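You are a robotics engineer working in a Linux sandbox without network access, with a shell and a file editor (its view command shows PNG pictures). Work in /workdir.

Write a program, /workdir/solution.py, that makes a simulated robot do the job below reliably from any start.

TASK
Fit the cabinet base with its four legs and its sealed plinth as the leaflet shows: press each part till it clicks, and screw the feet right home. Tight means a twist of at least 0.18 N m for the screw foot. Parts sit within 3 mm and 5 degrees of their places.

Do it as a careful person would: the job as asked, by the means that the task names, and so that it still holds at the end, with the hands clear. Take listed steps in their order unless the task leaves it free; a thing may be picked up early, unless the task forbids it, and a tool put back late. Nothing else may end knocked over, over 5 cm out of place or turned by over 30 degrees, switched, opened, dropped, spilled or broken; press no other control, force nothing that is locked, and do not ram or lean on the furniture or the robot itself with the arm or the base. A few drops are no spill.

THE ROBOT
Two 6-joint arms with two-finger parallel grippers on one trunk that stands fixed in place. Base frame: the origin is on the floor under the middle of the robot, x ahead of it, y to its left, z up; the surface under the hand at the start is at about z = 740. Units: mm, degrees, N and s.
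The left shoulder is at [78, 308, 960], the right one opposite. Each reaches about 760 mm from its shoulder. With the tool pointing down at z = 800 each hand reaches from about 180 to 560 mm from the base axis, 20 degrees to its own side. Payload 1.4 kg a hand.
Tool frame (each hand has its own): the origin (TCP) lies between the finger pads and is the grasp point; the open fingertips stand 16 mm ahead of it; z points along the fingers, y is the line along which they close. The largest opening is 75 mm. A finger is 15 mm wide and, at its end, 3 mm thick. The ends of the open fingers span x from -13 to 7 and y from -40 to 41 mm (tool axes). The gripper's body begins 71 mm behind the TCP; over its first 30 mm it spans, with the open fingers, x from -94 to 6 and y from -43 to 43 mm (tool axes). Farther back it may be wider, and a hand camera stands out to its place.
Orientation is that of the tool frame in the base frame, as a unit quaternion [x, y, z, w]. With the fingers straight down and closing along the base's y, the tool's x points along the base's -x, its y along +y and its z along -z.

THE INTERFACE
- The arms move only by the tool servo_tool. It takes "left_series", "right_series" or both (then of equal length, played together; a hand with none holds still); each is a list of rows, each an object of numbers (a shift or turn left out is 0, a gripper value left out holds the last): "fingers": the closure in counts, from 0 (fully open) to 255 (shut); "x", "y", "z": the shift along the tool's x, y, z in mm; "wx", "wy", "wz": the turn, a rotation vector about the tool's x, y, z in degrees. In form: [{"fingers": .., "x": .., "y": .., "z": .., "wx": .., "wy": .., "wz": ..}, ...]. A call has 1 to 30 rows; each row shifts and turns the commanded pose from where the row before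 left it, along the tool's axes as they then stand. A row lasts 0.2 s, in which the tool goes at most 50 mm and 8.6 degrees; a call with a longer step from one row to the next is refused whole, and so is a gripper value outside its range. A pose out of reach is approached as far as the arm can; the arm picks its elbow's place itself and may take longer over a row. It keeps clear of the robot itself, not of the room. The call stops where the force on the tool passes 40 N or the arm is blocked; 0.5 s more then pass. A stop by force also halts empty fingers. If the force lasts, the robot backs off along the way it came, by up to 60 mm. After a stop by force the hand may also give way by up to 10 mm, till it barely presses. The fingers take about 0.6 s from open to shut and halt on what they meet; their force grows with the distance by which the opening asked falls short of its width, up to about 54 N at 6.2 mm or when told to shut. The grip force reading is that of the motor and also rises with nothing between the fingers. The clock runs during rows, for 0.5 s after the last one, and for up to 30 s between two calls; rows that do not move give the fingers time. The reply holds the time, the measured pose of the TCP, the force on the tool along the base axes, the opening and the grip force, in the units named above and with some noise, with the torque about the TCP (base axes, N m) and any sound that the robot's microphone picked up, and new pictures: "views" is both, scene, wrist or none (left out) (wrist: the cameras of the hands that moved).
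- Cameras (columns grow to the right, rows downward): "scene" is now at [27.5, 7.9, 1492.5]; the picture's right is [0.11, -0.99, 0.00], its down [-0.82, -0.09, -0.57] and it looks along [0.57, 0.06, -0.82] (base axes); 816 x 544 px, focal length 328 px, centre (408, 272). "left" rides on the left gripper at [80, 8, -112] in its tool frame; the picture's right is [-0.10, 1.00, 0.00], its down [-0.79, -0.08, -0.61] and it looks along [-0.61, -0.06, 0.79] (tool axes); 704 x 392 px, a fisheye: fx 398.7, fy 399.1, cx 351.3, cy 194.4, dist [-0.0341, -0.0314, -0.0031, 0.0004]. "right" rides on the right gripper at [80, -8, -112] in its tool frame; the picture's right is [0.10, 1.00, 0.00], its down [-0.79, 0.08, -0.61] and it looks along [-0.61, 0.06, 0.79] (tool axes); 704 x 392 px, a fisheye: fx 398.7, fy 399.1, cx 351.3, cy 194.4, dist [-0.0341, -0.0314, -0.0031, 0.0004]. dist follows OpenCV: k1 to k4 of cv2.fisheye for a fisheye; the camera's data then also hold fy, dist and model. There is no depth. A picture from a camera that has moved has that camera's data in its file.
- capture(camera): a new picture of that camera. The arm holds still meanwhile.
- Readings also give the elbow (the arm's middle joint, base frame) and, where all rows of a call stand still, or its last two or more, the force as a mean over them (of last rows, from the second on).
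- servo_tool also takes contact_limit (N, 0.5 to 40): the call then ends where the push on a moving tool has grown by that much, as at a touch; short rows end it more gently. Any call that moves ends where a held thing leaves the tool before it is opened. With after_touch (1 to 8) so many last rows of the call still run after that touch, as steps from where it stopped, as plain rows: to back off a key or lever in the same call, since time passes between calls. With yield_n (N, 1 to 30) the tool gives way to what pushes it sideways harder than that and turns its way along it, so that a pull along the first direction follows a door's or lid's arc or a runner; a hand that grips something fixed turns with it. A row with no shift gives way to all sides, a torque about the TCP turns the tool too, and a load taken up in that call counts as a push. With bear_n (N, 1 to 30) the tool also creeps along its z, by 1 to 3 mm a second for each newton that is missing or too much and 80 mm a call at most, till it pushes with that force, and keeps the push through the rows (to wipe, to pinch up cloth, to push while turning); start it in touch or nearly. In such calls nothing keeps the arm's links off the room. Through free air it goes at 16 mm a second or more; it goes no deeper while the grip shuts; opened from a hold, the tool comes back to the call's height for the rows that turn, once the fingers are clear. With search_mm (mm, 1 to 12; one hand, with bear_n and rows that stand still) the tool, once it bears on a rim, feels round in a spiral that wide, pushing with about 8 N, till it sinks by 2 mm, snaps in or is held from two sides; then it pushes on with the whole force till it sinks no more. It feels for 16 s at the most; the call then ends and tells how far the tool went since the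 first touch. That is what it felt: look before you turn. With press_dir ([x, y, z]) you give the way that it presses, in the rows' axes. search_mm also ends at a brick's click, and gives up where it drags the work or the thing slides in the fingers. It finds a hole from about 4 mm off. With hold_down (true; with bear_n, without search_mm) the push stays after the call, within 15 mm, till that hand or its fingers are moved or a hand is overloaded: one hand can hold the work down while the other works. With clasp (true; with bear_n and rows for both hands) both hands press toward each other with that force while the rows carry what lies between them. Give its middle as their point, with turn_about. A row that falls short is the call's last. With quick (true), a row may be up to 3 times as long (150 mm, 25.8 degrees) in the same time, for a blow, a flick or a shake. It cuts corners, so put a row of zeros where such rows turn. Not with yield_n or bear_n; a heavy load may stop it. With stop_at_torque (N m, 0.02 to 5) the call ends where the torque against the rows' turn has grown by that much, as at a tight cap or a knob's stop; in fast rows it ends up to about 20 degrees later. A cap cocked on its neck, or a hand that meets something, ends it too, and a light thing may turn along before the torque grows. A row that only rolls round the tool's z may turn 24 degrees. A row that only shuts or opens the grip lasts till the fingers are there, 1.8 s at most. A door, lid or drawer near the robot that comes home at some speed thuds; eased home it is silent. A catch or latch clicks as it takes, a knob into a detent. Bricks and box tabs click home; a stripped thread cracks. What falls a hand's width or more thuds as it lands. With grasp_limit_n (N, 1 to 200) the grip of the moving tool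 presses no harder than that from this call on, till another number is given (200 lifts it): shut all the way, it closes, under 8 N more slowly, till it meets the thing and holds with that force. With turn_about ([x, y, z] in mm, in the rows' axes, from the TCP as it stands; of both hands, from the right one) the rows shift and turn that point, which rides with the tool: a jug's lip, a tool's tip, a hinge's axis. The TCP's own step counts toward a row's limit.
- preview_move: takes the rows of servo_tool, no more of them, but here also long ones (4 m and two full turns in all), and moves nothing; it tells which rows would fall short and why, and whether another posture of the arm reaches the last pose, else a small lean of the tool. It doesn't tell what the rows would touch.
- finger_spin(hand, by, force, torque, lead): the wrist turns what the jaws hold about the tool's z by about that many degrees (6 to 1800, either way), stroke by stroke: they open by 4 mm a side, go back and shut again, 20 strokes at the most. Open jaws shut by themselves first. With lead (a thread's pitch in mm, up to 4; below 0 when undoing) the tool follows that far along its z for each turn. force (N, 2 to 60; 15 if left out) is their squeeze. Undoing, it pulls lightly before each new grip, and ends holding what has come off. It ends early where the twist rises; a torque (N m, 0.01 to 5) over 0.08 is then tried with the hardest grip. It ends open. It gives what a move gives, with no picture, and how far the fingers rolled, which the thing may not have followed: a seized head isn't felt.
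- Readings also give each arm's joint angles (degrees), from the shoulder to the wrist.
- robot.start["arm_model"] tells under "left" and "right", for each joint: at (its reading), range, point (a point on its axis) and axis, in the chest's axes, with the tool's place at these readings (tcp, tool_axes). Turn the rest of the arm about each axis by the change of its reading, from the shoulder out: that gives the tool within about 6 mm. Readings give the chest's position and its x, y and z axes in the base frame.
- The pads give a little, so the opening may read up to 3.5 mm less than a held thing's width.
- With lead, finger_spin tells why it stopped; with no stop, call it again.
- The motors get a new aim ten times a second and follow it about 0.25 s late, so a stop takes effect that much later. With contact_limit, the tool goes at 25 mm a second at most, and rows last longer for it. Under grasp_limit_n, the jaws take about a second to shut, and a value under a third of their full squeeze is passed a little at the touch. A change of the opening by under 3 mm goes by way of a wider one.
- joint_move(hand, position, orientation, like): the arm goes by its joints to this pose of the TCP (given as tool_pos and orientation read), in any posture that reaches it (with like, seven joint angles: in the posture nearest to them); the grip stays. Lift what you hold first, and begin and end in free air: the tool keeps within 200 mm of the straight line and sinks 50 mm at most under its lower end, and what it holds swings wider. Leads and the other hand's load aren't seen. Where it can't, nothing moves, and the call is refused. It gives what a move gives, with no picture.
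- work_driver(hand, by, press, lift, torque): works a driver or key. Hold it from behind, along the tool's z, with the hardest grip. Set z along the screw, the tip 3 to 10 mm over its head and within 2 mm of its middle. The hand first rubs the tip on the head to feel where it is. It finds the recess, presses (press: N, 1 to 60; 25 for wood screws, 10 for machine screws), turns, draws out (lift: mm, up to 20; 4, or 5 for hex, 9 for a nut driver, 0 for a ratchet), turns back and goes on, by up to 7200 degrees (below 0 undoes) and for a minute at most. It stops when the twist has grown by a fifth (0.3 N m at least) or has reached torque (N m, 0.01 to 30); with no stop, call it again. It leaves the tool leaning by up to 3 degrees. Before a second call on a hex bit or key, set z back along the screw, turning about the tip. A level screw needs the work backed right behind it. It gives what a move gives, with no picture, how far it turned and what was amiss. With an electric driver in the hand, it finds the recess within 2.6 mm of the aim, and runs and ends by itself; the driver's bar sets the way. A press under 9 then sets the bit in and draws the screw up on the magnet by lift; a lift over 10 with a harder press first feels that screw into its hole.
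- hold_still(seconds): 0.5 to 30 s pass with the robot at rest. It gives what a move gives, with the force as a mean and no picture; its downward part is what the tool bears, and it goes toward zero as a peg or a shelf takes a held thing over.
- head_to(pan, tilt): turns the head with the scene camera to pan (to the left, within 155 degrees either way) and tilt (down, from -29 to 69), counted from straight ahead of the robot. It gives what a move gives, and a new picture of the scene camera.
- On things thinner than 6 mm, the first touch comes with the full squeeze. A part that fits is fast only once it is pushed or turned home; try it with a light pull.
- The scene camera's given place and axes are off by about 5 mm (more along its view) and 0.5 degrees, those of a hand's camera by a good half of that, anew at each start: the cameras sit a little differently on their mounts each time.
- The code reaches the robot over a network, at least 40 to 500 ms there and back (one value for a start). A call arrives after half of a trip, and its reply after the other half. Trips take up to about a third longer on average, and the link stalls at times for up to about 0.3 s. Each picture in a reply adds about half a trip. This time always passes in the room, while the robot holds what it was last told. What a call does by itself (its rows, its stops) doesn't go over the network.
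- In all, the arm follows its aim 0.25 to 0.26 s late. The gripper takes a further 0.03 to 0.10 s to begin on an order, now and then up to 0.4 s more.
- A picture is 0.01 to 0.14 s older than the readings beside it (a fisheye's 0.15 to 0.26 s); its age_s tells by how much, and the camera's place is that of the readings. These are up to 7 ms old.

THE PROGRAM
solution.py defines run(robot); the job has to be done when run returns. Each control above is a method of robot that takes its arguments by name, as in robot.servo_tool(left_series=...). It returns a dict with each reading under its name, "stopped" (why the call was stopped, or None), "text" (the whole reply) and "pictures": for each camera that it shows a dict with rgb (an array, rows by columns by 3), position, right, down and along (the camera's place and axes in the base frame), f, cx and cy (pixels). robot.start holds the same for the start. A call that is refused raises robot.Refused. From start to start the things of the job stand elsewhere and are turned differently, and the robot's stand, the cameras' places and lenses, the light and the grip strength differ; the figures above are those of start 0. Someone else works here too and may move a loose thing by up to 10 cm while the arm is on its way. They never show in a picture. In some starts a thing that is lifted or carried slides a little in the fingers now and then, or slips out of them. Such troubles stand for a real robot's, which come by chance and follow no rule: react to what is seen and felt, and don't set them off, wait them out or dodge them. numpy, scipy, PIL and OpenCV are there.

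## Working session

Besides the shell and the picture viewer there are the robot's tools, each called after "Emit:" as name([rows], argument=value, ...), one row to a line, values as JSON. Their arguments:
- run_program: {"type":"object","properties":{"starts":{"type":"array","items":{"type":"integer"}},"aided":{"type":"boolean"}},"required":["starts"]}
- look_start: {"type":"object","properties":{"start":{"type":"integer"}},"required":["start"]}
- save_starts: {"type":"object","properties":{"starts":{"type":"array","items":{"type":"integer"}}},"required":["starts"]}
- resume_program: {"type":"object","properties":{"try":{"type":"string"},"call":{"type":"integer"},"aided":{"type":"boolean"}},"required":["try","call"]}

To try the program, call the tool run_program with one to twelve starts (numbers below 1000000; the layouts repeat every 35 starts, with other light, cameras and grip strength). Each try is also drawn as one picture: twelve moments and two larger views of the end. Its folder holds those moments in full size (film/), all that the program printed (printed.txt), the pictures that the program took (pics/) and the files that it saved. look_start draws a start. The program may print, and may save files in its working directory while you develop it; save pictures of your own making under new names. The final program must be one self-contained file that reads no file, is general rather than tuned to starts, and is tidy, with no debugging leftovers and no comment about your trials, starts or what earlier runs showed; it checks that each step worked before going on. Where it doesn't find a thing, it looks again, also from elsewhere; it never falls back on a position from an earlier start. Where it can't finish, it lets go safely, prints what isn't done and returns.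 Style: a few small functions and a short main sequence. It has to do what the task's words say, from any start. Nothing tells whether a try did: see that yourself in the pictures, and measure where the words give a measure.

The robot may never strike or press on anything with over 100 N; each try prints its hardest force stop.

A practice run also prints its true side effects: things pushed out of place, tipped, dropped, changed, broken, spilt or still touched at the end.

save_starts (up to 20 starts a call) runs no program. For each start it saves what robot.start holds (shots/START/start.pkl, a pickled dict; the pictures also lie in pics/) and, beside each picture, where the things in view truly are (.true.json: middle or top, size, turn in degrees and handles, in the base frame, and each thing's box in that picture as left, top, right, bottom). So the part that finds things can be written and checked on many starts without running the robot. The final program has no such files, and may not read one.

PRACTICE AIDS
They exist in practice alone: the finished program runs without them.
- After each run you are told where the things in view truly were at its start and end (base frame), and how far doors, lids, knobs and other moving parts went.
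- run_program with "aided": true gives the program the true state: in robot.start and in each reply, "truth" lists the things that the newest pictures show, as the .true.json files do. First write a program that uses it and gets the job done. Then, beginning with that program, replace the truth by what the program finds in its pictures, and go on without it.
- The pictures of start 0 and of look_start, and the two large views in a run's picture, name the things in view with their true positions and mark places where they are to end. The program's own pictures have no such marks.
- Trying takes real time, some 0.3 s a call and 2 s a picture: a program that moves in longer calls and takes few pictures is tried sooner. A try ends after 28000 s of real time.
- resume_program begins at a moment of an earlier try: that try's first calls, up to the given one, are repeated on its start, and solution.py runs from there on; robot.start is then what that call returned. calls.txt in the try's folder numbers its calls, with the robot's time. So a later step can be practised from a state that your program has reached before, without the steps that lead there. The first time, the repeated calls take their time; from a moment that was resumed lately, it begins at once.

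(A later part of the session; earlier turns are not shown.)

```bash
cd /workdir; ls; ls src dev; wc -l src/*.py dev/*.py; cat src/a_geometry.py src/b_shapes.py
```

```text
__pycache__
dev
pics
runs
shots
solution.py
src
start0
dev:
base0.py
base1.py
cal.pkl
dims.pkl
kin.py
lib.py
m1.py
mk.sh
mont.py
mr.py
rec.py
t1.py
t10.py
t2.py
t3.py
t4.py
t5.py
t6.py
t7.py
t8.py
t9.py
truth.py
v0.py

src:
a_geometry.py
b_shapes.py
c_views.py
d_arm.py
e_bench.py
f_calibrate.py
   89 src/a_geometry.py
  126 src/b_shapes.py
  155 src/c_views.py
  202 src/d_arm.py
  108 src/e_bench.py
  133 src/f_calibrate.py
   38 dev/base0.py
   24 dev/base1.py
   32 dev/kin.py
   19 dev/lib.py
   21 dev/m1.py
   12 dev/mont.py
    8 dev/mr.py
   57 dev/rec.py
   23 dev/t1.py
   32 dev/t10.py
   13 dev/t2.py
   29 dev/t3.py
   13 dev/t4.py
    8 dev/t5.py
   14 dev/t6.py
   14 dev/t7.py
   24 dev/t8.py
   31 dev/t9.py
    7 dev/truth.py
   92 dev/v0.py
 1324 total
"""Fits a cabinet base with four legs, two plinth clips, the plinth board and its sealing strip.

Every thing is found by matching a simple solid model of it to the edges in a picture.  The base
panel doubles as the target on which the arms and cameras are calibrated.  Parts are pressed home
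by loading the arm's soft joints.  Units are mm, degrees and N; a pose is a 4 x 4 matrix.
"""
from copy import copy
from dataclasses import dataclass
from itertools import product

import cv2
import numpy as np
from numpy.linalg import inv, norm, solve
from scipy.spatial.transform import Rotation

X, Y, Z = np.eye(3)
TABLE = 740.0


class Setback(Exception):
    """A step did not work out; it may be tried again."""


# ---------------------------------------------------------------- geometry

def unit(v):
    return v / (norm(v, axis=-1, keepdims=True) + 1e-12)


def pose(axes, origin):
    T = np.eye(4)
    T[:3, :3], T[:3, 3] = axes, origin
    return T


def shift(v):
    return pose(np.eye(3), v)


def turn(v):
    """The pose turned by a rotation vector."""
    return pose(cv2.Rodrigues(np.radians(np.asarray(v, float)))[0], 0)


def twist(v):
    """The pose for six numbers: a rotation vector, then a shift."""
    return shift(v[3:6]) @ turn(v[:3])


def untwist(T):
    return np.r_[Rotation.from_matrix(T[:3, :3]).as_rotvec(degrees=True), T[:3, 3]]


def carry(T, points):
    return np.asarray(points) @ T[:3, :3].T + T[:3, 3]


def aligned(origin, z, y):
    """The pose with this z axis whose y axis is nearest to the given one."""
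    x = unit(np.cross(y, z))
    return pose(np.c_[x, np.cross(unit(z), x), unit(z)], origin)


def level(T, height):
    """The upright pose at this height that is nearest to T."""
    return aligned([*T[:2, 3], height], Z, T[:3, 1])


def downward(yaw, pitch=0):
    """A tool that points down, its camera facing along yaw, pitched that way by some degrees."""
    return turn(Z * yaw) @ turn(Y * (180 - pitch))


def heading(v):
    return np.degrees(np.arctan2(v[1], v[0]))


def tilt(T):
    return np.degrees(np.arccos(np.clip(T[2, 2], -1, 1)))


def apart(A, B):
    return norm(A[:3, 3] - B[:3, 3])


def wrapped(angle):
    return (angle + 180) % 360 - 180


# ---------------------------------------------------------------- solid models
# An edge sample is a row of point, tangent, outward direction and polarity
# (+1: brighter outside, -1: darker outside, 0: either).

def line_edge(a, b, outward, step, polarity=0):
    a, b = np.array(a, float), np.array(b, float)
    n = max(1, round(norm(b - a) / step))
    points = a + np.outer((np.arange(n) + 0.5) / n, b - a)
    return np.c_[points, np.tile(np.r_[unit(b - a), unit(np.array(outward)), polarity], (n, 1))]


def circle_edge(centre, radius, outward, upward, step, polarity=0):
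    angles = np.linspace(0, 2 * np.pi, max(12, round(2 * np.pi * radius / step)), endpoint=False)
    radial = np.c_[np.cos(angles), np.sin(angles), 0 * angles]
    return np.c_[centre + radius * radial, np.cross(Z, radial),
                 unit(outward * radial + upward * Z), 0 * angles + polarity]


def polygon_edge(corners, step, polarity):
    corners = np.array(corners, float)
    return np.vstack([line_edge(a, b, (a + b) / 2 - corners.mean(0), step, polarity)
                      for a, b in zip(corners, np.roll(corners, 1, 0))])


def box_edges(box, step):
    limits = np.reshape(box, (3, 2))
    middle, half = limits.mean(1), np.diff(limits)[:, 0] / 2
    edges = []
    for out in map(np.array, product((-1, 0, 1), repeat=3)):
        if abs(out).sum() == 2:
            at, along = middle + half * out, half * (out == 0)
            edges.append(line_edge(at - along, at + along, out, step))
    return np.vstack(edges)


class Shape:
    """A solid of rings (r0, r1, z0, z1) about z and boxes (x0, x1, y0, y1, z0, z1)."""

    def __init__(self, name, rings=(), boxes=(), outline=1, step=4.0, marks=None):
        self.name, self.rings, self.boxes = name, rings, boxes
        self.outline, self.step = outline, step
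        edges = [box_edges(box, step) for box in boxes]
        for r0, r1, *ends in rings:
            edges += [circle_edge(z * Z, r, out, up, step)
                      for r, out in ((r0, -1), (r1, 1)) if r for z, up in zip(ends, (-1, 1))]
        self.rims = self.true_edges(np.vstack(edges))
        self.points = self.rims[:, :3]
        self.bottom, self.top = self.points[:, 2].min(), self.points[:, 2].max()
        self.radius = norm(self.points, axis=1).max()
        self.marks = marks

    def true_edges(self, edges):
        """Drops the seams between pieces, and makes creases point into the open."""
        out, side = edges[:, 6:9], np.cross(edges[:, 3:6], edges[:, 6:9])
        ways = np.array([out, side, -side])
        free = self.distance(edges[:, :3] + 0.3 * ways) > 0
        edges[:, 6:9] = (ways * free[..., None]).sum(0)
        return edges[free.sum(0) % 2 == 1]

    def distance(self, points):
        """Roughly how far the points lie outside the solid (below zero: inside)."""
        x, y, z = np.moveaxis(points, -1, 0)
        r, most = np.hypot(x, y), np.maximum.reduce
        parts = [most([(r0 or -99) - r, r - r1, z0 - z, z - z1]) for r0, r1, z0, z1 in self.rings]
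        parts += [most([x0 - x, x - x1, y0 - y, y - y1, z0 - z, z - z1])
                  for x0, x1, y0, y1, z0, z1 in self.boxes]
        return np.minimum.reduce(parts)

    def blocks(self, starts, directions, reach=75.0, step=2.0):
        lengths = np.arange(1, reach, step, dtype=np.float32)[:, None, None]
        return self.distance(np.float32(starts) + lengths * np.float32(directions)).min(0) < 0

    def edges(self, eye):
        """The edge samples that can be seen from a point."""
        if self.marks is not None:
            return self.marks
        edges = [self.rims]
        for (_, r, z0, z1), side in product(self.rings, (-1, 1)):
            if norm(eye[:2]) > r + 1:
                angle = np.arctan2(eye[1], eye[0]) + side * np.arccos(r / norm(eye[:2]))
                out = np.array([np.cos(angle), np.sin(angle), 0])
                edges.append(line_edge(r * out + z0 * Z, r * out + z1 * Z, out, self.step))
        edges = np.vstack(edges)
        sight = unit(eye - edges[:, :3])
        seen = ~self.blocks(edges[:, :3] + 0.4 * edges[:, 6:9], sight)
        edges, sight = edges[seen], sight[seen]
        edges[:, 9] = self.outline * ~self.blocks(edges[:, :3] + edges[:, 6:9], -sight)
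        return edges


def rectangle(x, y0, y1):
    return [(-x, y0, 0), (x, y0, 0), (x, y1, 0), (-x, y1, 0)]


# The panel's frame lies on its top face, with y towards the blue (plinth) edge.
HOLES = [np.array([x, y, 0.0]) for y in (45, -100) for x in (-115, 115)]
PANEL = Shape("base panel", boxes=[(-160, 160, -140, 140, -18, 0)], marks=np.vstack(
    [polygon_edge(rectangle(160, -140, 140), 7, -1), polygon_edge(rectangle(150, 115, 133), 7, 1)]
    + [circle_edge(hole, 7.4, 1, 0, 3, 1) for hole in HOLES]))
SOCKET = Shape("leg socket", [(0, 7, -17.5, -6.5), (0, 27.8, -6.3, -2.9), (14.2, 19, -3, 17.2)])
TUBE = Shape("leg tube", [(0, 13.8, -38.6, -21), (0, 19, -21, -17), (10, 16, -17, 38.7)])
FOOT = Shape("screw foot", [(0, 8.2, -18.5, 4), (0, 25.3, 4, 18.3)])
CLIP = Shape("plinth clip", [(16.4, 20, -7.7, 7.7)],
             [(-14, 14, 17, 29.4, -7.7, 7.7), (-14, 14, 34.2, 37.3, -7.7, 7.7),
              (-14, -11.1, 14, 36, -7.7, 7.7), (11.1, 14, 14, 36, -7.7, 7.7)], outline=-1, step=3)
BOARD = Shape("plinth board", outline=0, boxes=[(-160, 160, -8, 8, -46, 46)] + [
    (x - half, x + half, *rest) for x in (-115, 115) for half, *rest in
    [(13, -9.5, -8, 2, 34), (10, -15, -9, 2, 9), (10, -18, -15, -15, 9)]])
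STRIP = Shape("sealing strip", outline=0, step=5,
              boxes=[(-160, 160, -10.5, 10.5, -4, 4), (-160, 160, -0.7, 0.7, 4, 10)])
TRAY = Shape("tray", boxes=[(-160, 160, -80, 80, -25, 0)], outline=0, step=10)
LEAFLET = Shape("leaflet", boxes=[(-215, 215, -3, 40, 0, 320)], step=40)
STAND = Shape("robot's stand", boxes=[(-200, 170, -405, 405, 780, 865)], step=40)


@dataclass(eq=False)
class Thing:
    shape: Shape
    T: np.ndarray
    fitted: bool = False

    @property
    def at(self):
        return self.T[:3, 3]
```

```bash
cd /workdir; cat src/c_views.py src/d_arm.py
```

```text
# ---------------------------------------------------------------- pictures and model fitting

def sample(image, pixels):
    flat = np.float32(pixels).reshape(-1, pixels.shape[-2], 2)
    values = cv2.remap(image, flat, None, cv2.INTER_LINEAR, borderMode=cv2.BORDER_REPLICATE)
    return values.reshape(pixels.shape[:-1] + image.shape[2:])


class View:
    """A picture with its lens, the camera's pose and a mask of the pixels that can be used."""

    def __init__(self, picture):
        self.rgb = cv2.GaussianBlur(np.float32(picture["rgb"]), (0, 0), 0.7)
        self.focal = np.array([picture["f"], picture.get("fy", picture["f"])])
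        self.centre = np.array([picture["cx"], picture["cy"]]) - 0.5
        self.lens = np.r_[picture["dist"][::-1], 1] if "dist" in picture else None
        self.T = aligned(picture["position"], np.array(picture["along"]), picture["down"])
        self.free = np.zeros(self.rgb.shape[:2], np.float32)
        self.free[3:-3, 3:-3] = 1
        self.gradients = {}

    def project(self, points):
        local = (np.asarray(points) - self.T[:3, 3]) @ self.T[:3, :3]
        across, depth = local[..., :2], local[..., 2:]
        if self.lens is None:
            return across / np.maximum(depth, 1) * self.focal + self.centre
        radius = norm(across, axis=-1, keepdims=True) + 1e-9
        angle = np.minimum(np.arctan2(radius, depth), 1.3)
        return across / radius * angle * np.polyval(self.lens, angle ** 2) * self.focal + self.centre

    def rays(self, pixels):
        flat = (np.asarray(pixels) - self.centre) / self.focal
        radius = norm(flat, axis=-1, keepdims=True) + 1e-9
        angle = np.arctan(radius)
        for _ in range(0 if self.lens is None else 12):
            angle = radius / np.polyval(self.lens, angle ** 2)
        return np.concatenate([flat / radius * np.sin(angle), np.cos(angle)], -1) @ self.T[:3, :3].T

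    def on_level(self, pixels, height):
        """Where the pixels' rays meet a level plane."""
        rays = self.rays(pixels)
        return self.T[:3, 3] + rays * (height - self.T[2, 3]) / np.minimum(rays[..., 2:], -0.01)

    def sees(self, points):
        return sample(self.free, self.project(points)) > 0.9

    def slopes(self, blur):
        """The direction of the brightness gradient; its length nears 1 on a distinct edge."""
        if blur not in self.gradients:
            grey = cv2.GaussianBlur(np.sqrt(self.rgb.mean(2) + 20), (0, 0), blur)
            change = np.dstack(np.gradient(grey)[::-1]) * (blur + 1)
            size = np.sqrt((change ** 2).sum(2) + 0.15 ** 2)
            self.gradients[blur] = np.float32(change * (self.free / size)[..., None])
        return self.gradients[blur]

    def hide(self, points, margin):
        """Masks out the hull of some points."""
        hull = cv2.convexHull(np.int32(self.project(points).round()))
        cv2.fillConvexPoly(self.free, hull, 0)
        cv2.polylines(self.free, [hull], True, 0, 2 * margin)


def seen_edges(view, shape, T, screens=(), anywhere=False):
    """The shape's edge samples in the base frame, without those behind the screening things."""
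    local, eye = shape.edges(carry(inv(T), view.T[:3, 3])), view.T[:3, 3]
    edges = np.c_[carry(T, local[:, :3]), local[:, 3:6] @ T[:3, :3].T,
                  local[:, 6:9] @ T[:3, :3].T, local[:, 9]]
    edges = edges[view.sees(edges[:, :3]) | anywhere]
    for thing in screens:
        sight = unit(eye - edges[:, :3]) @ thing.T[:3, :3]
        starts = carry(inv(thing.T), edges[:, :3])
        skip = np.maximum(2, -(starts * sight).sum(1, keepdims=True) - thing.shape.radius)
        edges = edges[~thing.shape.blocks(starts + skip * sight, sight, 2 * thing.shape.radius, 3)]
    return edges


def edge_pixels(view, edges):
    """The samples' pixels, with the edges' tangents and outward normals in the picture."""
    points = edges[:, :3]
    at = view.project(points)
    along = unit(view.project(points + 0.1 * edges[:, 3:6]) - at)
    normal = along[:, ::-1] * [1, -1]
    normal[((view.project(points + 0.1 * edges[:, 6:9]) - at) * normal).sum(1) < 0] *= -1
    return at, along, normal


def match_edges(view, edges, reach):
    """For each edge sample: its normal in the picture, the pixel of the likeliest edge along
    that normal, and how distinct that edge is (0 to 1)."""
    (at, along, normal), polarity = edge_pixels(view, edges), edges[:, 9:]
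    steps = np.arange(-reach - 1.5, reach + 1.6, 0.5)
    line = at[:, None] + steps[:, None] * normal[:, None]
    colour = np.mean([sample(view.rgb, line + k * along[:, None]) for k in (-2.4, -0.8, 0.8, 2.4)], 0)
    change, steps = colour[:, 4:] - colour[:, :-4], steps[3:-3]
    size = norm(change, axis=2) / np.sqrt(colour[:, 2:-2].mean(2) + 20)
    before, here, after = size[:, :-2], size[:, 1:-1], size[:, 2:]
    peak = (here >= before) & (here > after) & (change[:, 1:-1].sum(2) * polarity >= 0)
    merit = peak * np.sqrt(here) * np.exp(-0.7 * (steps / reach) ** 2)
    pick = np.arange(len(at)), merit.argmax(1)
    bend = np.minimum(before[pick] - 2 * here[pick] + after[pick], -1e-6)
    found = at + normal * (steps[pick[1]] + np.clip((before - after)[pick] / bend / 4, -1, 1))[:, None]
    distinct = peak[pick] * here[pick] ** 2 / (here[pick] ** 2 + 1)
    return normal, found, distinct * (sample(view.free, found) > 0.9)


def edge_equations(view, edges, T, reach):
    """The misses (px) of the edge samples, their slopes by a twist of T, and their weights."""
    normal, found, weight = match_edges(view, edges, reach)
    local = carry(inv(T), edges[:, :3])
    moved = np.array([carry(T @ twist(step), local) for step in np.eye(7, 6, -1) * 0.01])
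    misses = ((view.project(moved) - found) * normal).sum(2)
    return misses[0], (misses[1:] - misses[0]).T / 0.01, weight


@dataclass
class Fit:
    T: np.ndarray
    support: float           # the share of the model's edges that the pictures bear out
    information: np.ndarray  # the inverse covariance of a twist of T


def fit(views, shape, T, spread, reaches=(8, 5, 3, 2), screens=(), prior=None):
    """Fits a shape's pose to the pictures' edges.  The spread tells how far the pose may stray
    from the prior one (else from T), as a twist in its own axes."""
    prior = T if prior is None else prior
    stiffness = np.diag(1 / np.square(np.array(spread, float)))
    for reach in reaches:
        sets = [(view, seen_edges(view, shape, T, screens)) for view in views]
        sets = [edge_equations(view, edges, T, reach) for view, edges in sets if len(edges) > 11]
        if not sets:
            return Fit(T, 0.0, stiffness)
        miss, slope, distinct = map(np.concatenate, zip(*sets))
        strayed, step = untwist(inv(prior) @ T), np.zeros(6)
        for scale in np.array([0.8, 0.5, 0.35, 0.3, 0.3]) * reach:
            weight = distinct / (1 + ((miss + slope @ step) / scale / 1.5) ** 2) ** 2 / (2 * scale) ** 2
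            information = slope.T @ (slope * weight[:, None]) + stiffness
            step = -solve(information, slope.T @ (weight * miss) + stiffness @ strayed)
        T = T @ twist(step)
    return Fit(T, float(np.mean(distinct * np.exp(-((miss + slope @ step) / 1.3) ** 2))), information)


def slide(view, shape, T, radius, blur, screens=()):
    """Slides a shape across the picture by up to a radius (px); gives the best score and pose."""
    edges = seen_edges(view, shape, T, screens, anywhere=True)
    at, along, normal = edge_pixels(view, edges)
    steps = np.arange(-radius, radius + 0.1, 1.5 * blur)
    moves = np.array([move for move in product(steps, steps) if np.hypot(*move) <= radius + blur])
    slopes = sample(view.slopes(blur), at + moves[:, None])
    across, askew = (np.einsum("ijk,jk->ij", slopes, np.float32(way)) for way in (normal, along))
    score = (np.where(edges[:, 9], across * edges[:, 9], abs(across)) - abs(askew) / 2).mean(1)
    eye, pixel = view.T[:3, 3], at.mean(0)
    swing = np.cross(view.rays(pixel), view.rays(pixel + moves[score.argmax()]))
    return score.max(), shift(eye) @ turn(np.degrees(swing)) @ shift(-eye) @ T


# ---------------------------------------------------------------- one arm

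JOINTS = [0, 1, 3, 4, 5, 6]                           # where the six joints are in the readings
UPRIGHT = np.array([0, 0, 90, 0, 90, 0])              # the readings from which angles count here
LINKS = np.array([(20, 0, 0), (0, 0, 264), (245, 0, 60), (74, 0, 0), (0, 0, 0)], float)
FLANGE = twist([0, 90, 0, 166.3, 0, -44])
STIFFNESS = np.radians([80, 80, 80, 11, 10, 10]) * 1000   # N mm a degree
SLACK = np.array([0.28, 0.7, 0.55, 0.42, 0.45, 0.42])     # lag from friction
BACKLASH = np.array([0.17, 0.05, 0, 0.02, 0.045, 0.035])
FINGER = np.array([(16, -7, 2.5), (3, -16, 4.8), (-10, -25, 7), (-28, -40, 14),
                   (-50, -70, 23), (-62, -94, 24)])   # sections: z, x of the back edge, thickness
OPEN = 75.0


def finger_corners(side, opening, sections):
    return np.array([(x, side * (opening / 2 + y), z) for z, back, thick in sections
                     for x in np.linspace(6, back, 2 + int(-back // 12)) for y in (0, thick)])


def hand_balls(opening):
    """Balls (x, y, z, radius) that stand for the hand, in its tool frame."""
    fingers = np.vstack([finger_corners(side, opening, FINGER) for side in (-1, 1)])
    body = [(x, y, -82, 20) for x in (-12, -44, -76) for y in (-28, 0, 28)]
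    return np.vstack([np.c_[fingers, np.zeros(len(fingers))], body,
                      [(-44, 0, -125, 34), (20, 0, -125, 14), (50, 0, -125, 14), (90, 0, -124, 27)]])


def rows_between(A, B):
    step = untwist(inv(A) @ B)
    count = int(max(norm(step[:3]) / 8.4, norm(step[3:]) / 48)) + 1
    marks = [twist(step * k / count) for k in range(count + 1)]
    return [dict(zip(("wx", "wy", "wz", "x", "y", "z"), untwist(inv(a) @ b).tolist()))
            for a, b in zip(marks, marks[1:])]


class Arm:
    """One arm: its calibrated kinematics, its camera, and moves that allow for joint friction."""

    def __init__(self, robot, side):
        self.robot, self.side = robot, side
        self.outward = 1 if side == "left" else -1
        self.base = np.array([60, 300 * self.outward, 960.0])
        self.signs = np.array([-self.outward, 1, 1, 1, self.outward, -self.outward])
        ranges = np.array(robot.start["arm_model"][side]["range"])[JOINTS]
        self.limits = np.sort((ranges.T - UPRIGHT) * self.signs, 0)
        self.errors = np.zeros(18)      # joint offsets, joint gains and a twist of the camera's mount
        self.lean, self.play = np.zeros(6), np.zeros(6)   # taken-up friction and backlash
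        self.held, self.grip = None, None                 # the thing in the hand, and its pose there
        self.clicks = 0
        self.read(robot.start)
        self.aim = self.q.copy()
        self.mount = inv(self.frames(self.q)[-1]) @ View(robot.start["pictures"][side]).T

    # kinematics

    def frames(self, q):
        T, frames = np.eye(4), []
        for link, axis, angle in zip([self.base, *LINKS], (Z, Y, Y, Y, Z, X), q):
            T = T @ pose(cv2.Rodrigues(axis * np.radians(angle))[0], link)
            frames.append(T)
        return np.array(frames + [T @ FLANGE])

    def jacobian(self, q, point=None):
        """How a point of the hand (mm) and the hand's turn follow each joint, per radian."""
        frames = self.frames(q)
        axes = frames[range(6), :3, [2, 1, 1, 1, 2, 0]]
        point = frames[-1, :3, 3] if point is None else point
        return np.c_[np.cross(axes, point - frames[:6, :3, 3]), axes].T

    def true_angles(self, q, errors):
        return q + errors[:6] + errors[6:12] * np.radians(q)

    def tool_at(self, q):
        return self.frames(self.true_angles(q, self.errors))[-1]

    def camera_at(self, q, errors):
        return self.frames(self.true_angles(q, errors))[-1] @ twist(errors[12:]) @ self.mount

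    @property
    def tool(self):
        return self.tool_at(self.q + self.play)

    def joints_for(self, T, margin=0.0):
        """The joint angles for a tool pose, or None where it is out of reach."""
        flange = T @ inv(FLANGE)
        wrist = flange[:3, 3] - self.base
        plane = turn(Z * heading(wrist))[:3, :3].T
        wrist, (ahead, across, _) = plane @ wrist, (plane @ flange[:3, :3]).T
        pitch, yaw = np.degrees([np.arctan2(-ahead[2], ahead[0]), np.arcsin(ahead[1] * 0.999999)])
        pitch = wrapped(pitch - 45) + 45
        across = (turn(Y * pitch) @ turn(Z * yaw))[:3, :3].T @ across
        span = wrist - LINKS[0] - turn(Y * pitch)[:3, :3] @ LINKS[3]
        upper, fore, length = norm(LINKS[1]), norm(LINKS[2]), norm(span)
        if not 100 < length < upper + fore - 1 - margin:
            return None
        rise = heading(span[::2])
        lift = np.degrees(np.arccos((upper ** 2 + length ** 2 - fore ** 2) / (2 * upper * length)))
        droop = np.degrees(np.arccos((fore ** 2 + length ** 2 - upper ** 2) / (2 * fore * length)))
        shoulder, forearm = 90 - rise - lift, droop - rise + heading(LINKS[2, ::2])
        angles = np.array([-heading(plane[:, 0]), shoulder, forearm - shoulder, pitch - forearm,
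                           yaw, heading(across[1:])])
        q = (angles - self.errors[:6]) / (1 + np.radians(self.errors[6:12]))
        return q if ((q > self.limits[0] + margin) & (q < self.limits[1] - margin)).all() else None

    def line(self, A, B, step=10.0, margin=0.0):
        """The joint angles along a straight move of the tool, or None."""
        way = untwist(inv(A) @ B)
        count = int(max(norm(way[3:]), 3 * norm(way[:3])) / step) + 1
        path = [self.joints_for(A @ twist(way * (k + 1) / count), margin) for k in range(count)]
        return None if any(q is None for q in path) else path

    def balls(self, q, opening):
        frames = self.frames(self.true_angles(q, self.errors))
        hand, (elbow, wrist, knuckle) = hand_balls(opening), frames[2:5, :3, 3]
        links = np.vstack([np.linspace(elbow, wrist, 5), knuckle, knuckle + 40 * frames[4, :3, 2]])
        return np.vstack([np.c_[carry(frames[-1], hand[:, :3]), hand[:, 3]], np.c_[links, [42] * 7]])

    # talking to the robot

    def read(self, reply):
        q = (np.array(reply[self.side + "_joint angles"])[JOINTS] - UPRIGHT) * self.signs
        slope = np.radians(self.jacobian(q)[:3])
        miss = reply[self.side + "_tool_pos"] - self.frames(q)[-1, :3, 3]
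        self.q = q + slope.T @ solve(slope @ slope.T + 12 * np.eye(3), miss)
        self.width = reply[self.side + "_grip_width"]
        self.force = np.array(reply.get(self.side + "_mean force", reply[self.side + "_force"]))
        self.clicks += "click" in reply["text"].lower()

    def send(self, aims, opening=None, rest=1, **options):
        """Leads the command through these joint angles, one to a row."""
        poses = [self.frames(aim)[-1] for aim in [self.aim, *aims]]
        rows = [row for A, B in zip(poses, poses[1:]) for row in rows_between(A, B)]
        rows += [{"x": 0.0} for _ in range(rest)]
        if opening is not None:
            rows[0]["fingers"] = round(255 * (1 - min(opening, OPEN) / OPEN))
        for aim in aims:
            lean = self.lean + aim - self.aim
            self.aim, self.lean = aim, np.clip(lean, -SLACK, SLACK)
            self.play = np.clip(self.play - (lean - self.lean), -BACKLASH, BACKLASH)
        for first in range(0, len(rows), 30):
            reply = self.robot.servo_tool(**{self.side + "_series": rows[first:first + 30]}, **options)
            self.read(reply)
            if reply["stopped"]:
                self.aim, self.lean = self.q.copy(), np.zeros(6)
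                return reply["stopped"]
        return None

    def follow(self, path, opening=None, bias=0.0, **options):
        """Moves through these joint angles, each joint led by as much as friction holds it back."""
        aims, lean, last = [], self.lean, self.q + self.play
        for q in path:
            lean = np.clip(lean + SLACK * (q - last) / 0.1, -SLACK, SLACK)
            aims.append(q + bias + lean * (1 + BACKLASH / SLACK))
            last = q
        stopped = self.send(aims, opening, **options)
        if stopped:
            raise Setback(f"the {self.side} arm was stopped: {stopped}")

    @property
    def bias(self):
        """The part of the command's lead that bears loads."""
        return self.aim - self.q - self.lean

    def move(self, T, step=10.0, opening=None):
        """Moves the tool straight to a pose, by a step (mm) a row."""
        path = self.line(self.tool, T, step)
        if path is None:
            raise Setback(f"out of the {self.side} arm's reach")
        self.follow(path, opening, self.bias)

    def settle(self, T, point=(0, 0, 10), within=(0.5, 0.5, 1.0), tries=7):
        """Nudges the joints until a point of the tool is where the pose T would have it."""
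        for _ in range(tries):
            miss = carry(T, point) - carry(self.tool, point)
            if norm(miss / within) < 1 and norm(untwist(inv(self.tool) @ T)[:3]) < 1.2 * within[0]:
                return True
            goal = self.joints_for(T)
            if goal is None:
                break
            change = goal - self.q - self.play
            way = np.sign(change) * (abs(change) > [0.04, 0.06, 0.08, 0.08, 0.1, 0.15])
            taken_up = abs(way) * (0.75 * (way * SLACK - self.lean) + way * BACKLASH + self.play)
            self.send([self.aim + change + taken_up], rest=0)
        return False

    def set_fingers(self, opening, **options):
        self.send([], opening, rest=2, **options)

    def look(self):
        view = View(self.robot.capture(camera=self.side)["pictures"][self.side])
        view.q = self.q + self.play
        return self.register(view, self.width)

    def register(self, view, opening, margin=3):
        """Gives a view its calibrated pose and masks the hand in it."""
        view.T, view.tool = self.camera_at(view.q, self.errors), self.tool_at(view.q)
        for side, k in product((-1, 1), range(len(FINGER) - 1)):
            view.hide(carry(view.tool, finger_corners(side, opening, FINGER[k:k + 2])), margin)
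        view.hide(carry(view.tool, list(product((6, -94), (-62, 0, 62), (-61, -100)))), margin)
        return view
```

```bash
cd /workdir; cat src/e_bench.py src/f_calibrate.py; cat dev/mk.sh dev/rec.py dev/m1.py dev/lib.py dev/truth.py
```

```text
# ---------------------------------------------------------------- the bench: keeping clear

READY = np.array([0, 0, 15, 65, 0, 0.0])    # a posture with the hand high above the bench


class Bench:
    """The arms and what is known of the things around them."""

    def __init__(self, robot):
        self.robot = robot
        self.arms = [Arm(robot, "left"), Arm(robot, "right")]
        self.things = [Thing(STAND, np.eye(4))]
        self.panel = None
        self.scene_error = np.eye(4)

    def other(self, arm):
        return self.arms[arm is self.arms[0]]

    def all(self, shape, fitted=False):
        return [thing for thing in self.things if thing.shape is shape and thing.fitted == fitted]

    def clearance(self, balls, ignore=()):
        """For each set of balls, the gap to the table and to the things on it."""
        balls = np.array(balls)
        gaps = balls[..., 2] - balls[..., 3] - TABLE
        for thing in self.things:
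            if thing in ignore or any(thing is arm.held for arm in self.arms):
                continue
            near = norm(balls[..., :3] - thing.at, axis=-1) < thing.shape.radius + 70
            if near.any():
                gap = thing.shape.distance(carry(inv(thing.T), balls[near][:, :3])) - balls[near][:, 3]
                gaps[near] = np.minimum(gaps[near], gap)
        return gaps.min(-1)

    def scene(self):
        view = View(self.robot.capture(camera="scene")["pictures"]["scene"])
        view.T = view.T @ self.scene_error
        return view


def gap_between(some, others):
    return (norm(some[..., None, :3] - others[:, :3], axis=-1) - some[..., 3:] - others[:, 3]).min((-1, -2))


def loaded_balls(arm, q, opening):
    """The arm's balls, with those of the thing that it holds."""
    balls = arm.balls(q, opening)
    if arm.held is None:
        return balls
    points = arm.held.shape.points
    points = carry(arm.tool_at(q) @ arm.grip, points[::max(3, len(points) // 150)])
    return np.vstack([balls, np.c_[points, np.full(len(points), 2)]])


def joint_path(start, goal, step):
    count = int(np.max(abs(goal - start) * [1.4, 1.4, 1, 0.8, 0.7, 0.6]) / step) + 2
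    share = np.arange(1, count + 1) / count
    return list(start + np.outer(share - np.sin(2 * np.pi * share) / 9, goal - start))


def ways_up(arm, q):
    """Postures above this one, from near to far."""
    T = arm.tool_at(q)
    inward = unit((arm.base - T[:3, 3]) * [1, 1, 0])
    raised = [arm.joints_for(shift(up * Z + back * inward) @ T, 1)
              for up, back in ((50, 0), (50, 30), (110, 0), (110, 50), (160, 100))]
    ready = [np.r_[q[0], READY[1:5], q[5]], np.r_[q[0], -20, 25, 50, 0, q[5]]]
    return [q] + [posture for posture in raised if posture is not None] + ready


def route(bench, arm, goal, opening):
    """The shortest of some routes by raised postures that keeps clear of everything."""
    other = bench.other(arm)
    other_balls, known = loaded_balls(other, other.q, other.width)[::-2], {}

    def gaps(path):
        balls = np.array([loaded_balls(arm, q, opening) for q in path])
        return np.minimum(bench.clearance(balls), gap_between(balls[:, ::-2], other_balls))

    def clear(a, b):
        if (id(a), id(b)) not in known:
            path = joint_path(a, b, 3)
            tools = [arm.tool_at(q) for q in path]
            wanted = [[min(18, gap - 2 + apart(T, end) / 8) for T in tools] for end, gap in ends]
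            known[id(a), id(b)] = (gaps(path) > np.min(wanted, 0)).all()
        return known[id(a), id(b)]

    ends = list(zip((arm.tool_at(arm.q), arm.tool_at(goal)), gaps([arm.q, goal])))
    routes = [[arm.q, a, b, goal] for a, b in product(ways_up(arm, arm.q), ways_up(arm, goal))]
    for stops in sorted(routes, key=lambda stops: norm(np.diff(stops, axis=0), axis=1).sum()):
        if all(clear(a, b) for a, b in zip(stops, stops[1:]) if a is not b):
            return stops
    raise Setback(f"no clear route for the {arm.side} arm")


def travel(bench, arm, goal, opening=None):
    """Takes the arm through free air to these joint angles."""
    stops = route(bench, arm, goal, max(arm.width, opening or 0))
    step = 4.5 if arm.held else 7
    arm.follow([q for a, b in zip(stops, stops[1:]) if a is not b for q in joint_path(a, b, step)], opening)


def park(bench, arm):
    goal = READY + [75 * arm.outward, 0, 0, 0, 0, 0]
    if abs(goal - arm.q).max() > 5:
        travel(bench, arm, goal)


# ---------------------------------------------------------------- calibration on the panel

CELL = 2.0   # mm a pixel of a plan view


def plan_points(cells, height):
    cells = np.asarray(cells, float)
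    return np.stack([100 + CELL * cells[..., 1], CELL * cells[..., 0] - 900, 0 * cells[..., 0] + height], -1)


def plan_view(view, height):
    """The scene picture as a map of the level plane at this height."""
    cells = np.dstack(np.meshgrid(np.arange(1800 / CELL), np.arange(850 / CELL)))
    return sample(view.rgb, view.project(plan_points(cells, height)))


def patches(mask, least):
    """The pixels of each connected patch of a mask, the largest first."""
    count, labels, stats, _ = cv2.connectedComponentsWithStats(np.uint8(mask))
    order = sorted(range(1, count), key=lambda k: -stats[k, 4])
    return [np.argwhere(labels == k)[:, ::-1] for k in order if stats[k, 4] >= least]


def box_around(cells, height):
    """The pose (x along its length), length and width of the least rectangle round a patch."""
    a, b, c, _ = plan_points(cv2.boxPoints(cv2.minAreaRect(np.float32(cells))), height)
    short, long = sorted((a - b, c - b), key=norm)
    return aligned((a + c) / 2, Z, np.cross(Z, long)), norm(long), norm(short)


def find_panel(view):
    """The panel's pose in a scene picture, found by its blue stripe."""
    red, _, blue = np.moveaxis(plan_view(view, TABLE + 18), 2, 0)
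    fits = []
    for cells in patches((blue > 1.5 * red) & (blue > 80), 250):
        T, length, width = box_around(cells, TABLE + 18)
        for angle in (0, 180) if length < 330 and width < 35 else ():
            guess = slide(view, PANEL, T @ turn(Z * angle) @ shift(-124 * Y), 6 + (310 - min(length, 300)) / 4, 1.5)[1]
            fits.append(fit([view], PANEL, guess, (0.6, 0.6, 5, 20, 20, 10), (6, 4, 3, 2)))
    best = max(fits, key=lambda found: found.support, default=None)
    return best.T if best and best.support > 0.4 else None


def calibration_views(bench, arm):
    """Pictures of the panel from postures that differ as much as they can."""
    options = []
    for yaw, pitch, lean, distance in product(range(-150, 151, 30), (-15, 5, 25), (-25, 0, 25), (310, 370, 440)):
        T = downward(yaw, pitch) @ turn(X * lean)
        T = shift(bench.panel.at) @ T @ shift(distance * np.array([0.42, 0, -0.9]) - arm.mount[:3, 3])
        q = arm.joints_for(T, 6)
        if q is not None and T[2, 3] > 900 and bench.clearance(arm.balls(q, OPEN)) > 45:
            options.append(q)
    if len(options) < 8:
        raise Setback("the panel is out of reach")
    chosen = [options[len(options) // 2]]
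    while len(chosen) < 8:
        chosen.append(max(options, key=lambda q: norm((q - chosen) * [1, 1, 1, 1, 1, 0.5], axis=1).min()))
    views = []
    for q in sorted(chosen, key=lambda q: q[5]):
        travel(bench, arm, q, OPEN)
        views.append(arm.look())
    park(bench, arm)
    return views


def find_fingers(arm, views):
    """Corrects the camera's mount by where the open fingers appear."""
    marks = []
    for side in (-1, 1):
        for a, b, out, step in [((6, 2.9, 13), (6, 6.8, -9), Y, 1.5), ((6, 10.85, -20), (6, 20.1, -42), Y, 3),
                                ((-8.5, 0, 13), (-34.5, 0, -25), -Y, 3), ((6, 0.3, 15.2), (6, 1.8, 15.2), Z, 0.3)]:
            mirror, gap = np.array([1, side, 1]), Y * OPEN / 2
            marks.append(line_edge((a + gap) * mirror, (b + gap) * mirror, out * mirror, step, 1))
    fingers = Shape("fingers", boxes=[(-7, 6, -40, 40, -50, 16)], marks=np.vstack(marks))
    mean = copy(views[0])
    mean.rgb, mean.free, mean.T = np.mean([view.rgb for view in views], 0), np.ones_like(mean.free), arm.mount
    found = fit([mean], fingers, slide(mean, fingers, np.eye(4), 24, 2)[1], (0.2, 0.2, 0.2, 3, 3, 3),
                (12, 8, 5, 3, 2, 2), prior=np.eye(4))
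    print('fingers', found.support, untwist(found.T))
    if found.support < 0.5:
        raise Setback(f"the {arm.side} camera does not show the fingers")
    arm.mount = inv(found.T) @ arm.mount


def adjust(bench, sightings):
    """Fits both arms' errors and the panel's place to the sightings (arm, view, fit) of the panel."""
    spread = np.r_[1, 8, 8, np.tile(np.r_[[3] * 6, [0.4] * 6, [0.3] * 3, [0.4] * 3], 2)]
    start, x = bench.panel.T, np.r_[0, 0, 0, bench.arms[0].errors, bench.arms[1].errors]
    scatter = np.diag([0.1, 0.1, 0.1, 0.6, 0.6, 0.6]) ** 2
    scales = [np.linalg.cholesky(inv(4 * inv(found.information) + scatter)).T for _, _, found in sightings]

    def unpack(x):
        return start @ twist([0, 0, x[0], x[1], x[2], 0]), dict(zip(bench.arms, x[3:].reshape(2, -1)))

    def misses(x):
        panel, errors = unpack(x)
        return np.array([scale @ untwist(inv(arm.camera_at(view.q, errors[arm]) @ inv(view.T) @ found.T) @ panel)
                         for scale, (arm, view, found) in zip(scales, sightings)])

    for tolerance in (100, 20, 6, 4, 4):
        miss = misses(x)
        slope = np.array([(misses(x + step) - miss).ravel() / 0.01 for step in 0.01 * np.eye(len(x))])
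        weight = np.repeat(1 / (1 + (norm(miss, axis=1) / tolerance) ** 2), 6)
        x = x - solve(slope * weight @ slope.T + np.diag(spread ** -2.0),
                      slope @ (weight * miss.ravel()) + x / spread ** 2)
    bench.panel.T, errors = unpack(x)
    for arm in bench.arms:
        arm.errors = errors[arm]
    return norm(misses(x), axis=1)


def calibrate(bench, scene):
    """Calibrates both arms, their cameras and the scene camera on the panel."""
    seen, sightings, wide = bench.panel.T, [], (8, 8, 8, 40, 40, 40)
    bench.panel.T = level(seen, TABLE + 18)
    for arm in bench.arms:
        views = calibration_views(bench, arm)
        find_fingers(arm, views)
        for view in views:
            arm.register(view, OPEN)
            guesses = [slide(view, PANEL, seen @ turn(Z * angle), 72, 4)[1] for angle in (-5, 0, 5)]
            fits = [fit([view], PANEL, guess, wide, (20, 14, 10, 6, 3, 2)) for guess in guesses]
            sightings.append((arm, view, max(fits, key=lambda found: found.support)))
    print(np.array([f.support for _, _, f in sightings]))
    print(adjust(bench, [sighting for sighting in sightings if sighting[2].support > 0.55]))
    sightings = [(arm, arm.register(view, OPEN), fit([view], PANEL, bench.panel.T, wide)) for arm, view, _ in sightings]
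    misses = adjust(bench, sightings)
    print(misses, untwist(bench.panel.T), [arm.errors for arm in bench.arms])
    if np.median(misses.reshape(2, -1), 1).max() > 5:
        raise Setback("the arms could not be calibrated on the panel")
    bench.scene_error = inv(scene.T) @ bench.panel.T @ inv(seen) @ scene.T


#!/bin/bash
# mk.sh main.py [state.pkl]
cd /workdir; cat src/*.py dev/rec.py > solution.py
if [ -n "$2" ]; then python3 -c "
import pickle,base64
S=pickle.load(open('$2','rb')); S['arm_model']=pickle.load(open('shots/0/start.pkl','rb'))['arm_model']
print('import base64; STATE=pickle.loads(base64.b64decode(%r))'%base64.b64encode(pickle.dumps(S)))" >> solution.py; fi
cat $1 >> solution.py; python3 -m py_compile solution.py
# ---- development harness
import pickle, sys, time, traceback
np.set_printoptions(precision=2,suppress=True,linewidth=200)
_LOG=[]; _VIEWS=[]; _OUT=open('log.txt','w'); _print=print
def print(*a): _print(f'[{_N[0]}]',*a,file=_OUT,flush=True)
_N=[0]; TRUTH={}
class Rec:
    def __init__(s,r): s._r=r; s.start=r.start; s.Refused=r.Refused; TRUTH['t']=r.start.get('truth')
    def __getattr__(s,n):
        def f(**k):
            r=getattr(s._r,n)(**k); _N[0]+=1
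            if r.get('truth'): TRUTH['t']=r['truth']
            _LOG.append((n,k,{a:b for a,b in r.items() if a!='pictures'}))
            ex=[l for l in r['text'].split('\n') if not l.startswith(('t:','left_','right_','chest','head','taken','left joints','right joints'))]
            if ex or r['stopped']: print('   >>',ex,r['stopped'])
            return r
        return f
_look=Arm.look
def _l(s,*a,**k):
    v=_look(s,*a,**k); _VIEWS.append(dict(n=_N[0],side=s.side,T=v.T,q=v.q,tool=v.tool,w=s.width,truth=TRUTH['t'])); v.n=_N[0]; return v
Arm.look=_l
def show(name,view,items,size=420,gamma=.6,pad=1.3,screens=()):
    px=[view.project(seen_edges(view,s,T,screens if k else ())[:,:3]) for k,(s,T) in enumerate(items)]
    a=np.vstack([p for p,(s,T) in zip(px,items) if s is not PANEL or len(items)==1])
    if not len(a): a=np.array([[0,0],[700,390.]])
    c=(a.min(0)+a.max(0))/2; r=max(10,(a.max(0)-a.min(0)).max()/2*pad); k=size/2/r*(-1 if view.lens is not None else 1)
    M=np.array([[k,0,size/2-k*c[0]],[0,k,size/2-k*c[1]]])
    im=(view.rgb[...,::-1]/255)**gamma*255; im[view.free<.5,0]+=25
    im=np.ascontiguousarray(np.clip(cv2.warpAffine(np.float32(im),M,(size,size),flags=cv2.INTER_CUBIC),0,255).astype(np.uint8))
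    for p,col in zip(px,[(0,0,255),(0,255,0),(255,255,0),(0,255,255)]*9):
        for u in p@M[:,:2].T+M[:,2]: cv2.circle(im,tuple(int(x*8) for x in u),7,col,-1,cv2.LINE_AA,3)
    cv2.imwrite(f'd{_N[0]:04d}_{name}.jpg',im)
def dump(bench,name='state'):
    pickle.dump(dict(n=_N[0],things=[(t.shape.name,t.T,t.fitted) for t in bench.things],scene_error=bench.scene_error,
        arms=[{**{k:getattr(a,k) for k in('errors','mount','aim','lean','play','grip')},'held':bench.things.index(a.held) if a.held in bench.things else None} for a in bench.arms]),open(f'{name}{_N[0]:04d}.pkl','wb'))
def restore(robot,S):
    from numpy import array
    robot.start.setdefault('arm_model',S['arm_model']); robot.start['pictures']={h:dict(rgb=np.zeros((9,9,3)),f=1,cx=0,cy=0,position=[0,0,0],along=[0,0,1.],down=[0,1.,0]) for h in('left','right')}
    b=Bench(robot); sh={s.name:s for s in globals().values() if isinstance(s,Shape)}
    b.things=[Thing(sh[n],T,f) for n,T,f in S['things']]; b.panel=[t for t in b.things if t.shape is PANEL][0]; b.scene_error=S['scene_error']
    for a,d in zip(b.arms,S['arms']):
        a.__dict__.update(d); a.held=None if d['held'] is None else b.things[d['held']]
    _N[0]=S['n']; return b
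def harness(main):
    def run(robot):
        t0=time.time(); c0=time.process_time()
        try: main(Rec(robot))
        except Exception: print(traceback.format_exc()); _print('EXC',traceback.format_exc()[-300:])
        print('real',time.time()-t0,'cpu',time.process_time()-c0,'pics',len(_VIEWS))
        pickle.dump((_LOG,_VIEWS),open('log.pkl','wb'))
    return run
def true_things(truth):
    sh={s.name:s for s in (SOCKET,TUBE,FOOT,CLIP,BOARD)}; out=[]
    for t in truth:
        if t['name'] in sh:
            T=shift(t['centre'])@turn(Z*t['yaw'])@shift({'plinth clip':-8.5*Y,'plinth board':5*Y}.get(t['name'],0*Y)); out.append(Thing(sh[t['name']],T))
    return out
@harness
def run(robot):
    b=Bench(robot)
    for a in b.arms: park(b,a)
    sc=b.scene(); b.panel=Thing(PANEL,find_panel(sc)); print(untwist(b.panel.T)); b.things+=[b.panel]+true_things(TRUTH['t'])
    seen=b.panel.T
    calibrate(b,sc)
    b.arms[0].send([]); dump(b)
    rng=np.random.default_rng(0)
    for a in b.arms:
      for t in b.things:
        if t.shape in (SOCKET,TUBE,FOOT,CLIP) and (t.at[1]-b.panel.at[1])*a.outward>0:
            for p in (0,15,30,45):
                T=shift(t.at+Z*(t.shape.top+45))@downward(heading(t.at-a.base),p); q=a.joints_for(T,6)
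                if q is not None and b.clearance(a.balls(q,75))>15: break
            else: continue
            travel(b,a,q); e0=a.tool[:3,3]-T[:3,3]; n=_N[0]; ok=a.settle(T); n=_N[0]-n; v=a.look()
            F=fit([v],t.shape,slide(v,t.shape,t.T,25,1.5)[1],(3,3,3,9,9,9)); show('p',v,[(t.shape,F.T)])
            print(t.shape.name,t.at,p,'vis',F.T[:3,3]-t.at,F.T[:2,2]*57,round(F.support,2),'| e0',e0,ok,n,a.tool[:3,3]-T[:3,3])
            G=shift(-15*Z)@T; a.move(G,5); print('     down',a.tool[:3,3]-G[:3,3])
      park(b,a)
import glob,sys,pickle,json,os
os.environ['OMP_NUM_THREADS']='1'; os.environ['OPENBLAS_NUM_THREADS']='1'
sys.path.insert(0,'/workdir/dev')
for _f in sorted(glob.glob('/workdir/src/*.py')): exec(compile(open(_f).read(),_f,'exec'))
from mont import montage
np.set_printoptions(precision=2,suppress=True,linewidth=200)
def loadpic(f):
    d=json.load(open(f[:-4]+'.json')); d['rgb']=cv2.imread(f)[...,::-1]; return View(d)
def draw(view,items,size=300,gamma=.6,pad=1.25,flip=True,screens=()):
    px=[view.project(seen_edges(view,s,T,screens)[:,:3]) for s,T in items]
    a=np.vstack(px)
    if not len(a): a=np.array([[0,0],[700,390.]])
    c=(a.min(0)+a.max(0))/2; r=max(10,(a.max(0)-a.min(0)).max()/2*pad); k=size/2/r*(-1 if flip and view.lens is not None else 1)
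    M=np.array([[k,0,size/2-k*c[0]],[0,k,size/2-k*c[1]]])
    im=(view.rgb[...,::-1]/255)**gamma*255; im[view.free<.5,0]+=40
    im=np.ascontiguousarray(np.clip(cv2.warpAffine(np.float32(im),M,(size,size),flags=cv2.INTER_CUBIC),0,255).astype(np.uint8))
    for p,col in zip(px,[(0,0,255),(0,255,0),(255,255,0),(0,255,255)]*9):
        for u in p@M[:,:2].T+M[:,2]: cv2.circle(im,tuple(int(x*8) for x in u),7,col,-1,cv2.LINE_AA,3)
    return im
import json,pickle
def truth(k):
    th={}
    for c in ['scene','left','right']:
        for t in json.load(open(f'/workdir/shots/{k}/pics/000_{c}.true.json'))['things']:
            th[(t['name'],tuple(t['centre']))]=t
    return list(th.values())
```

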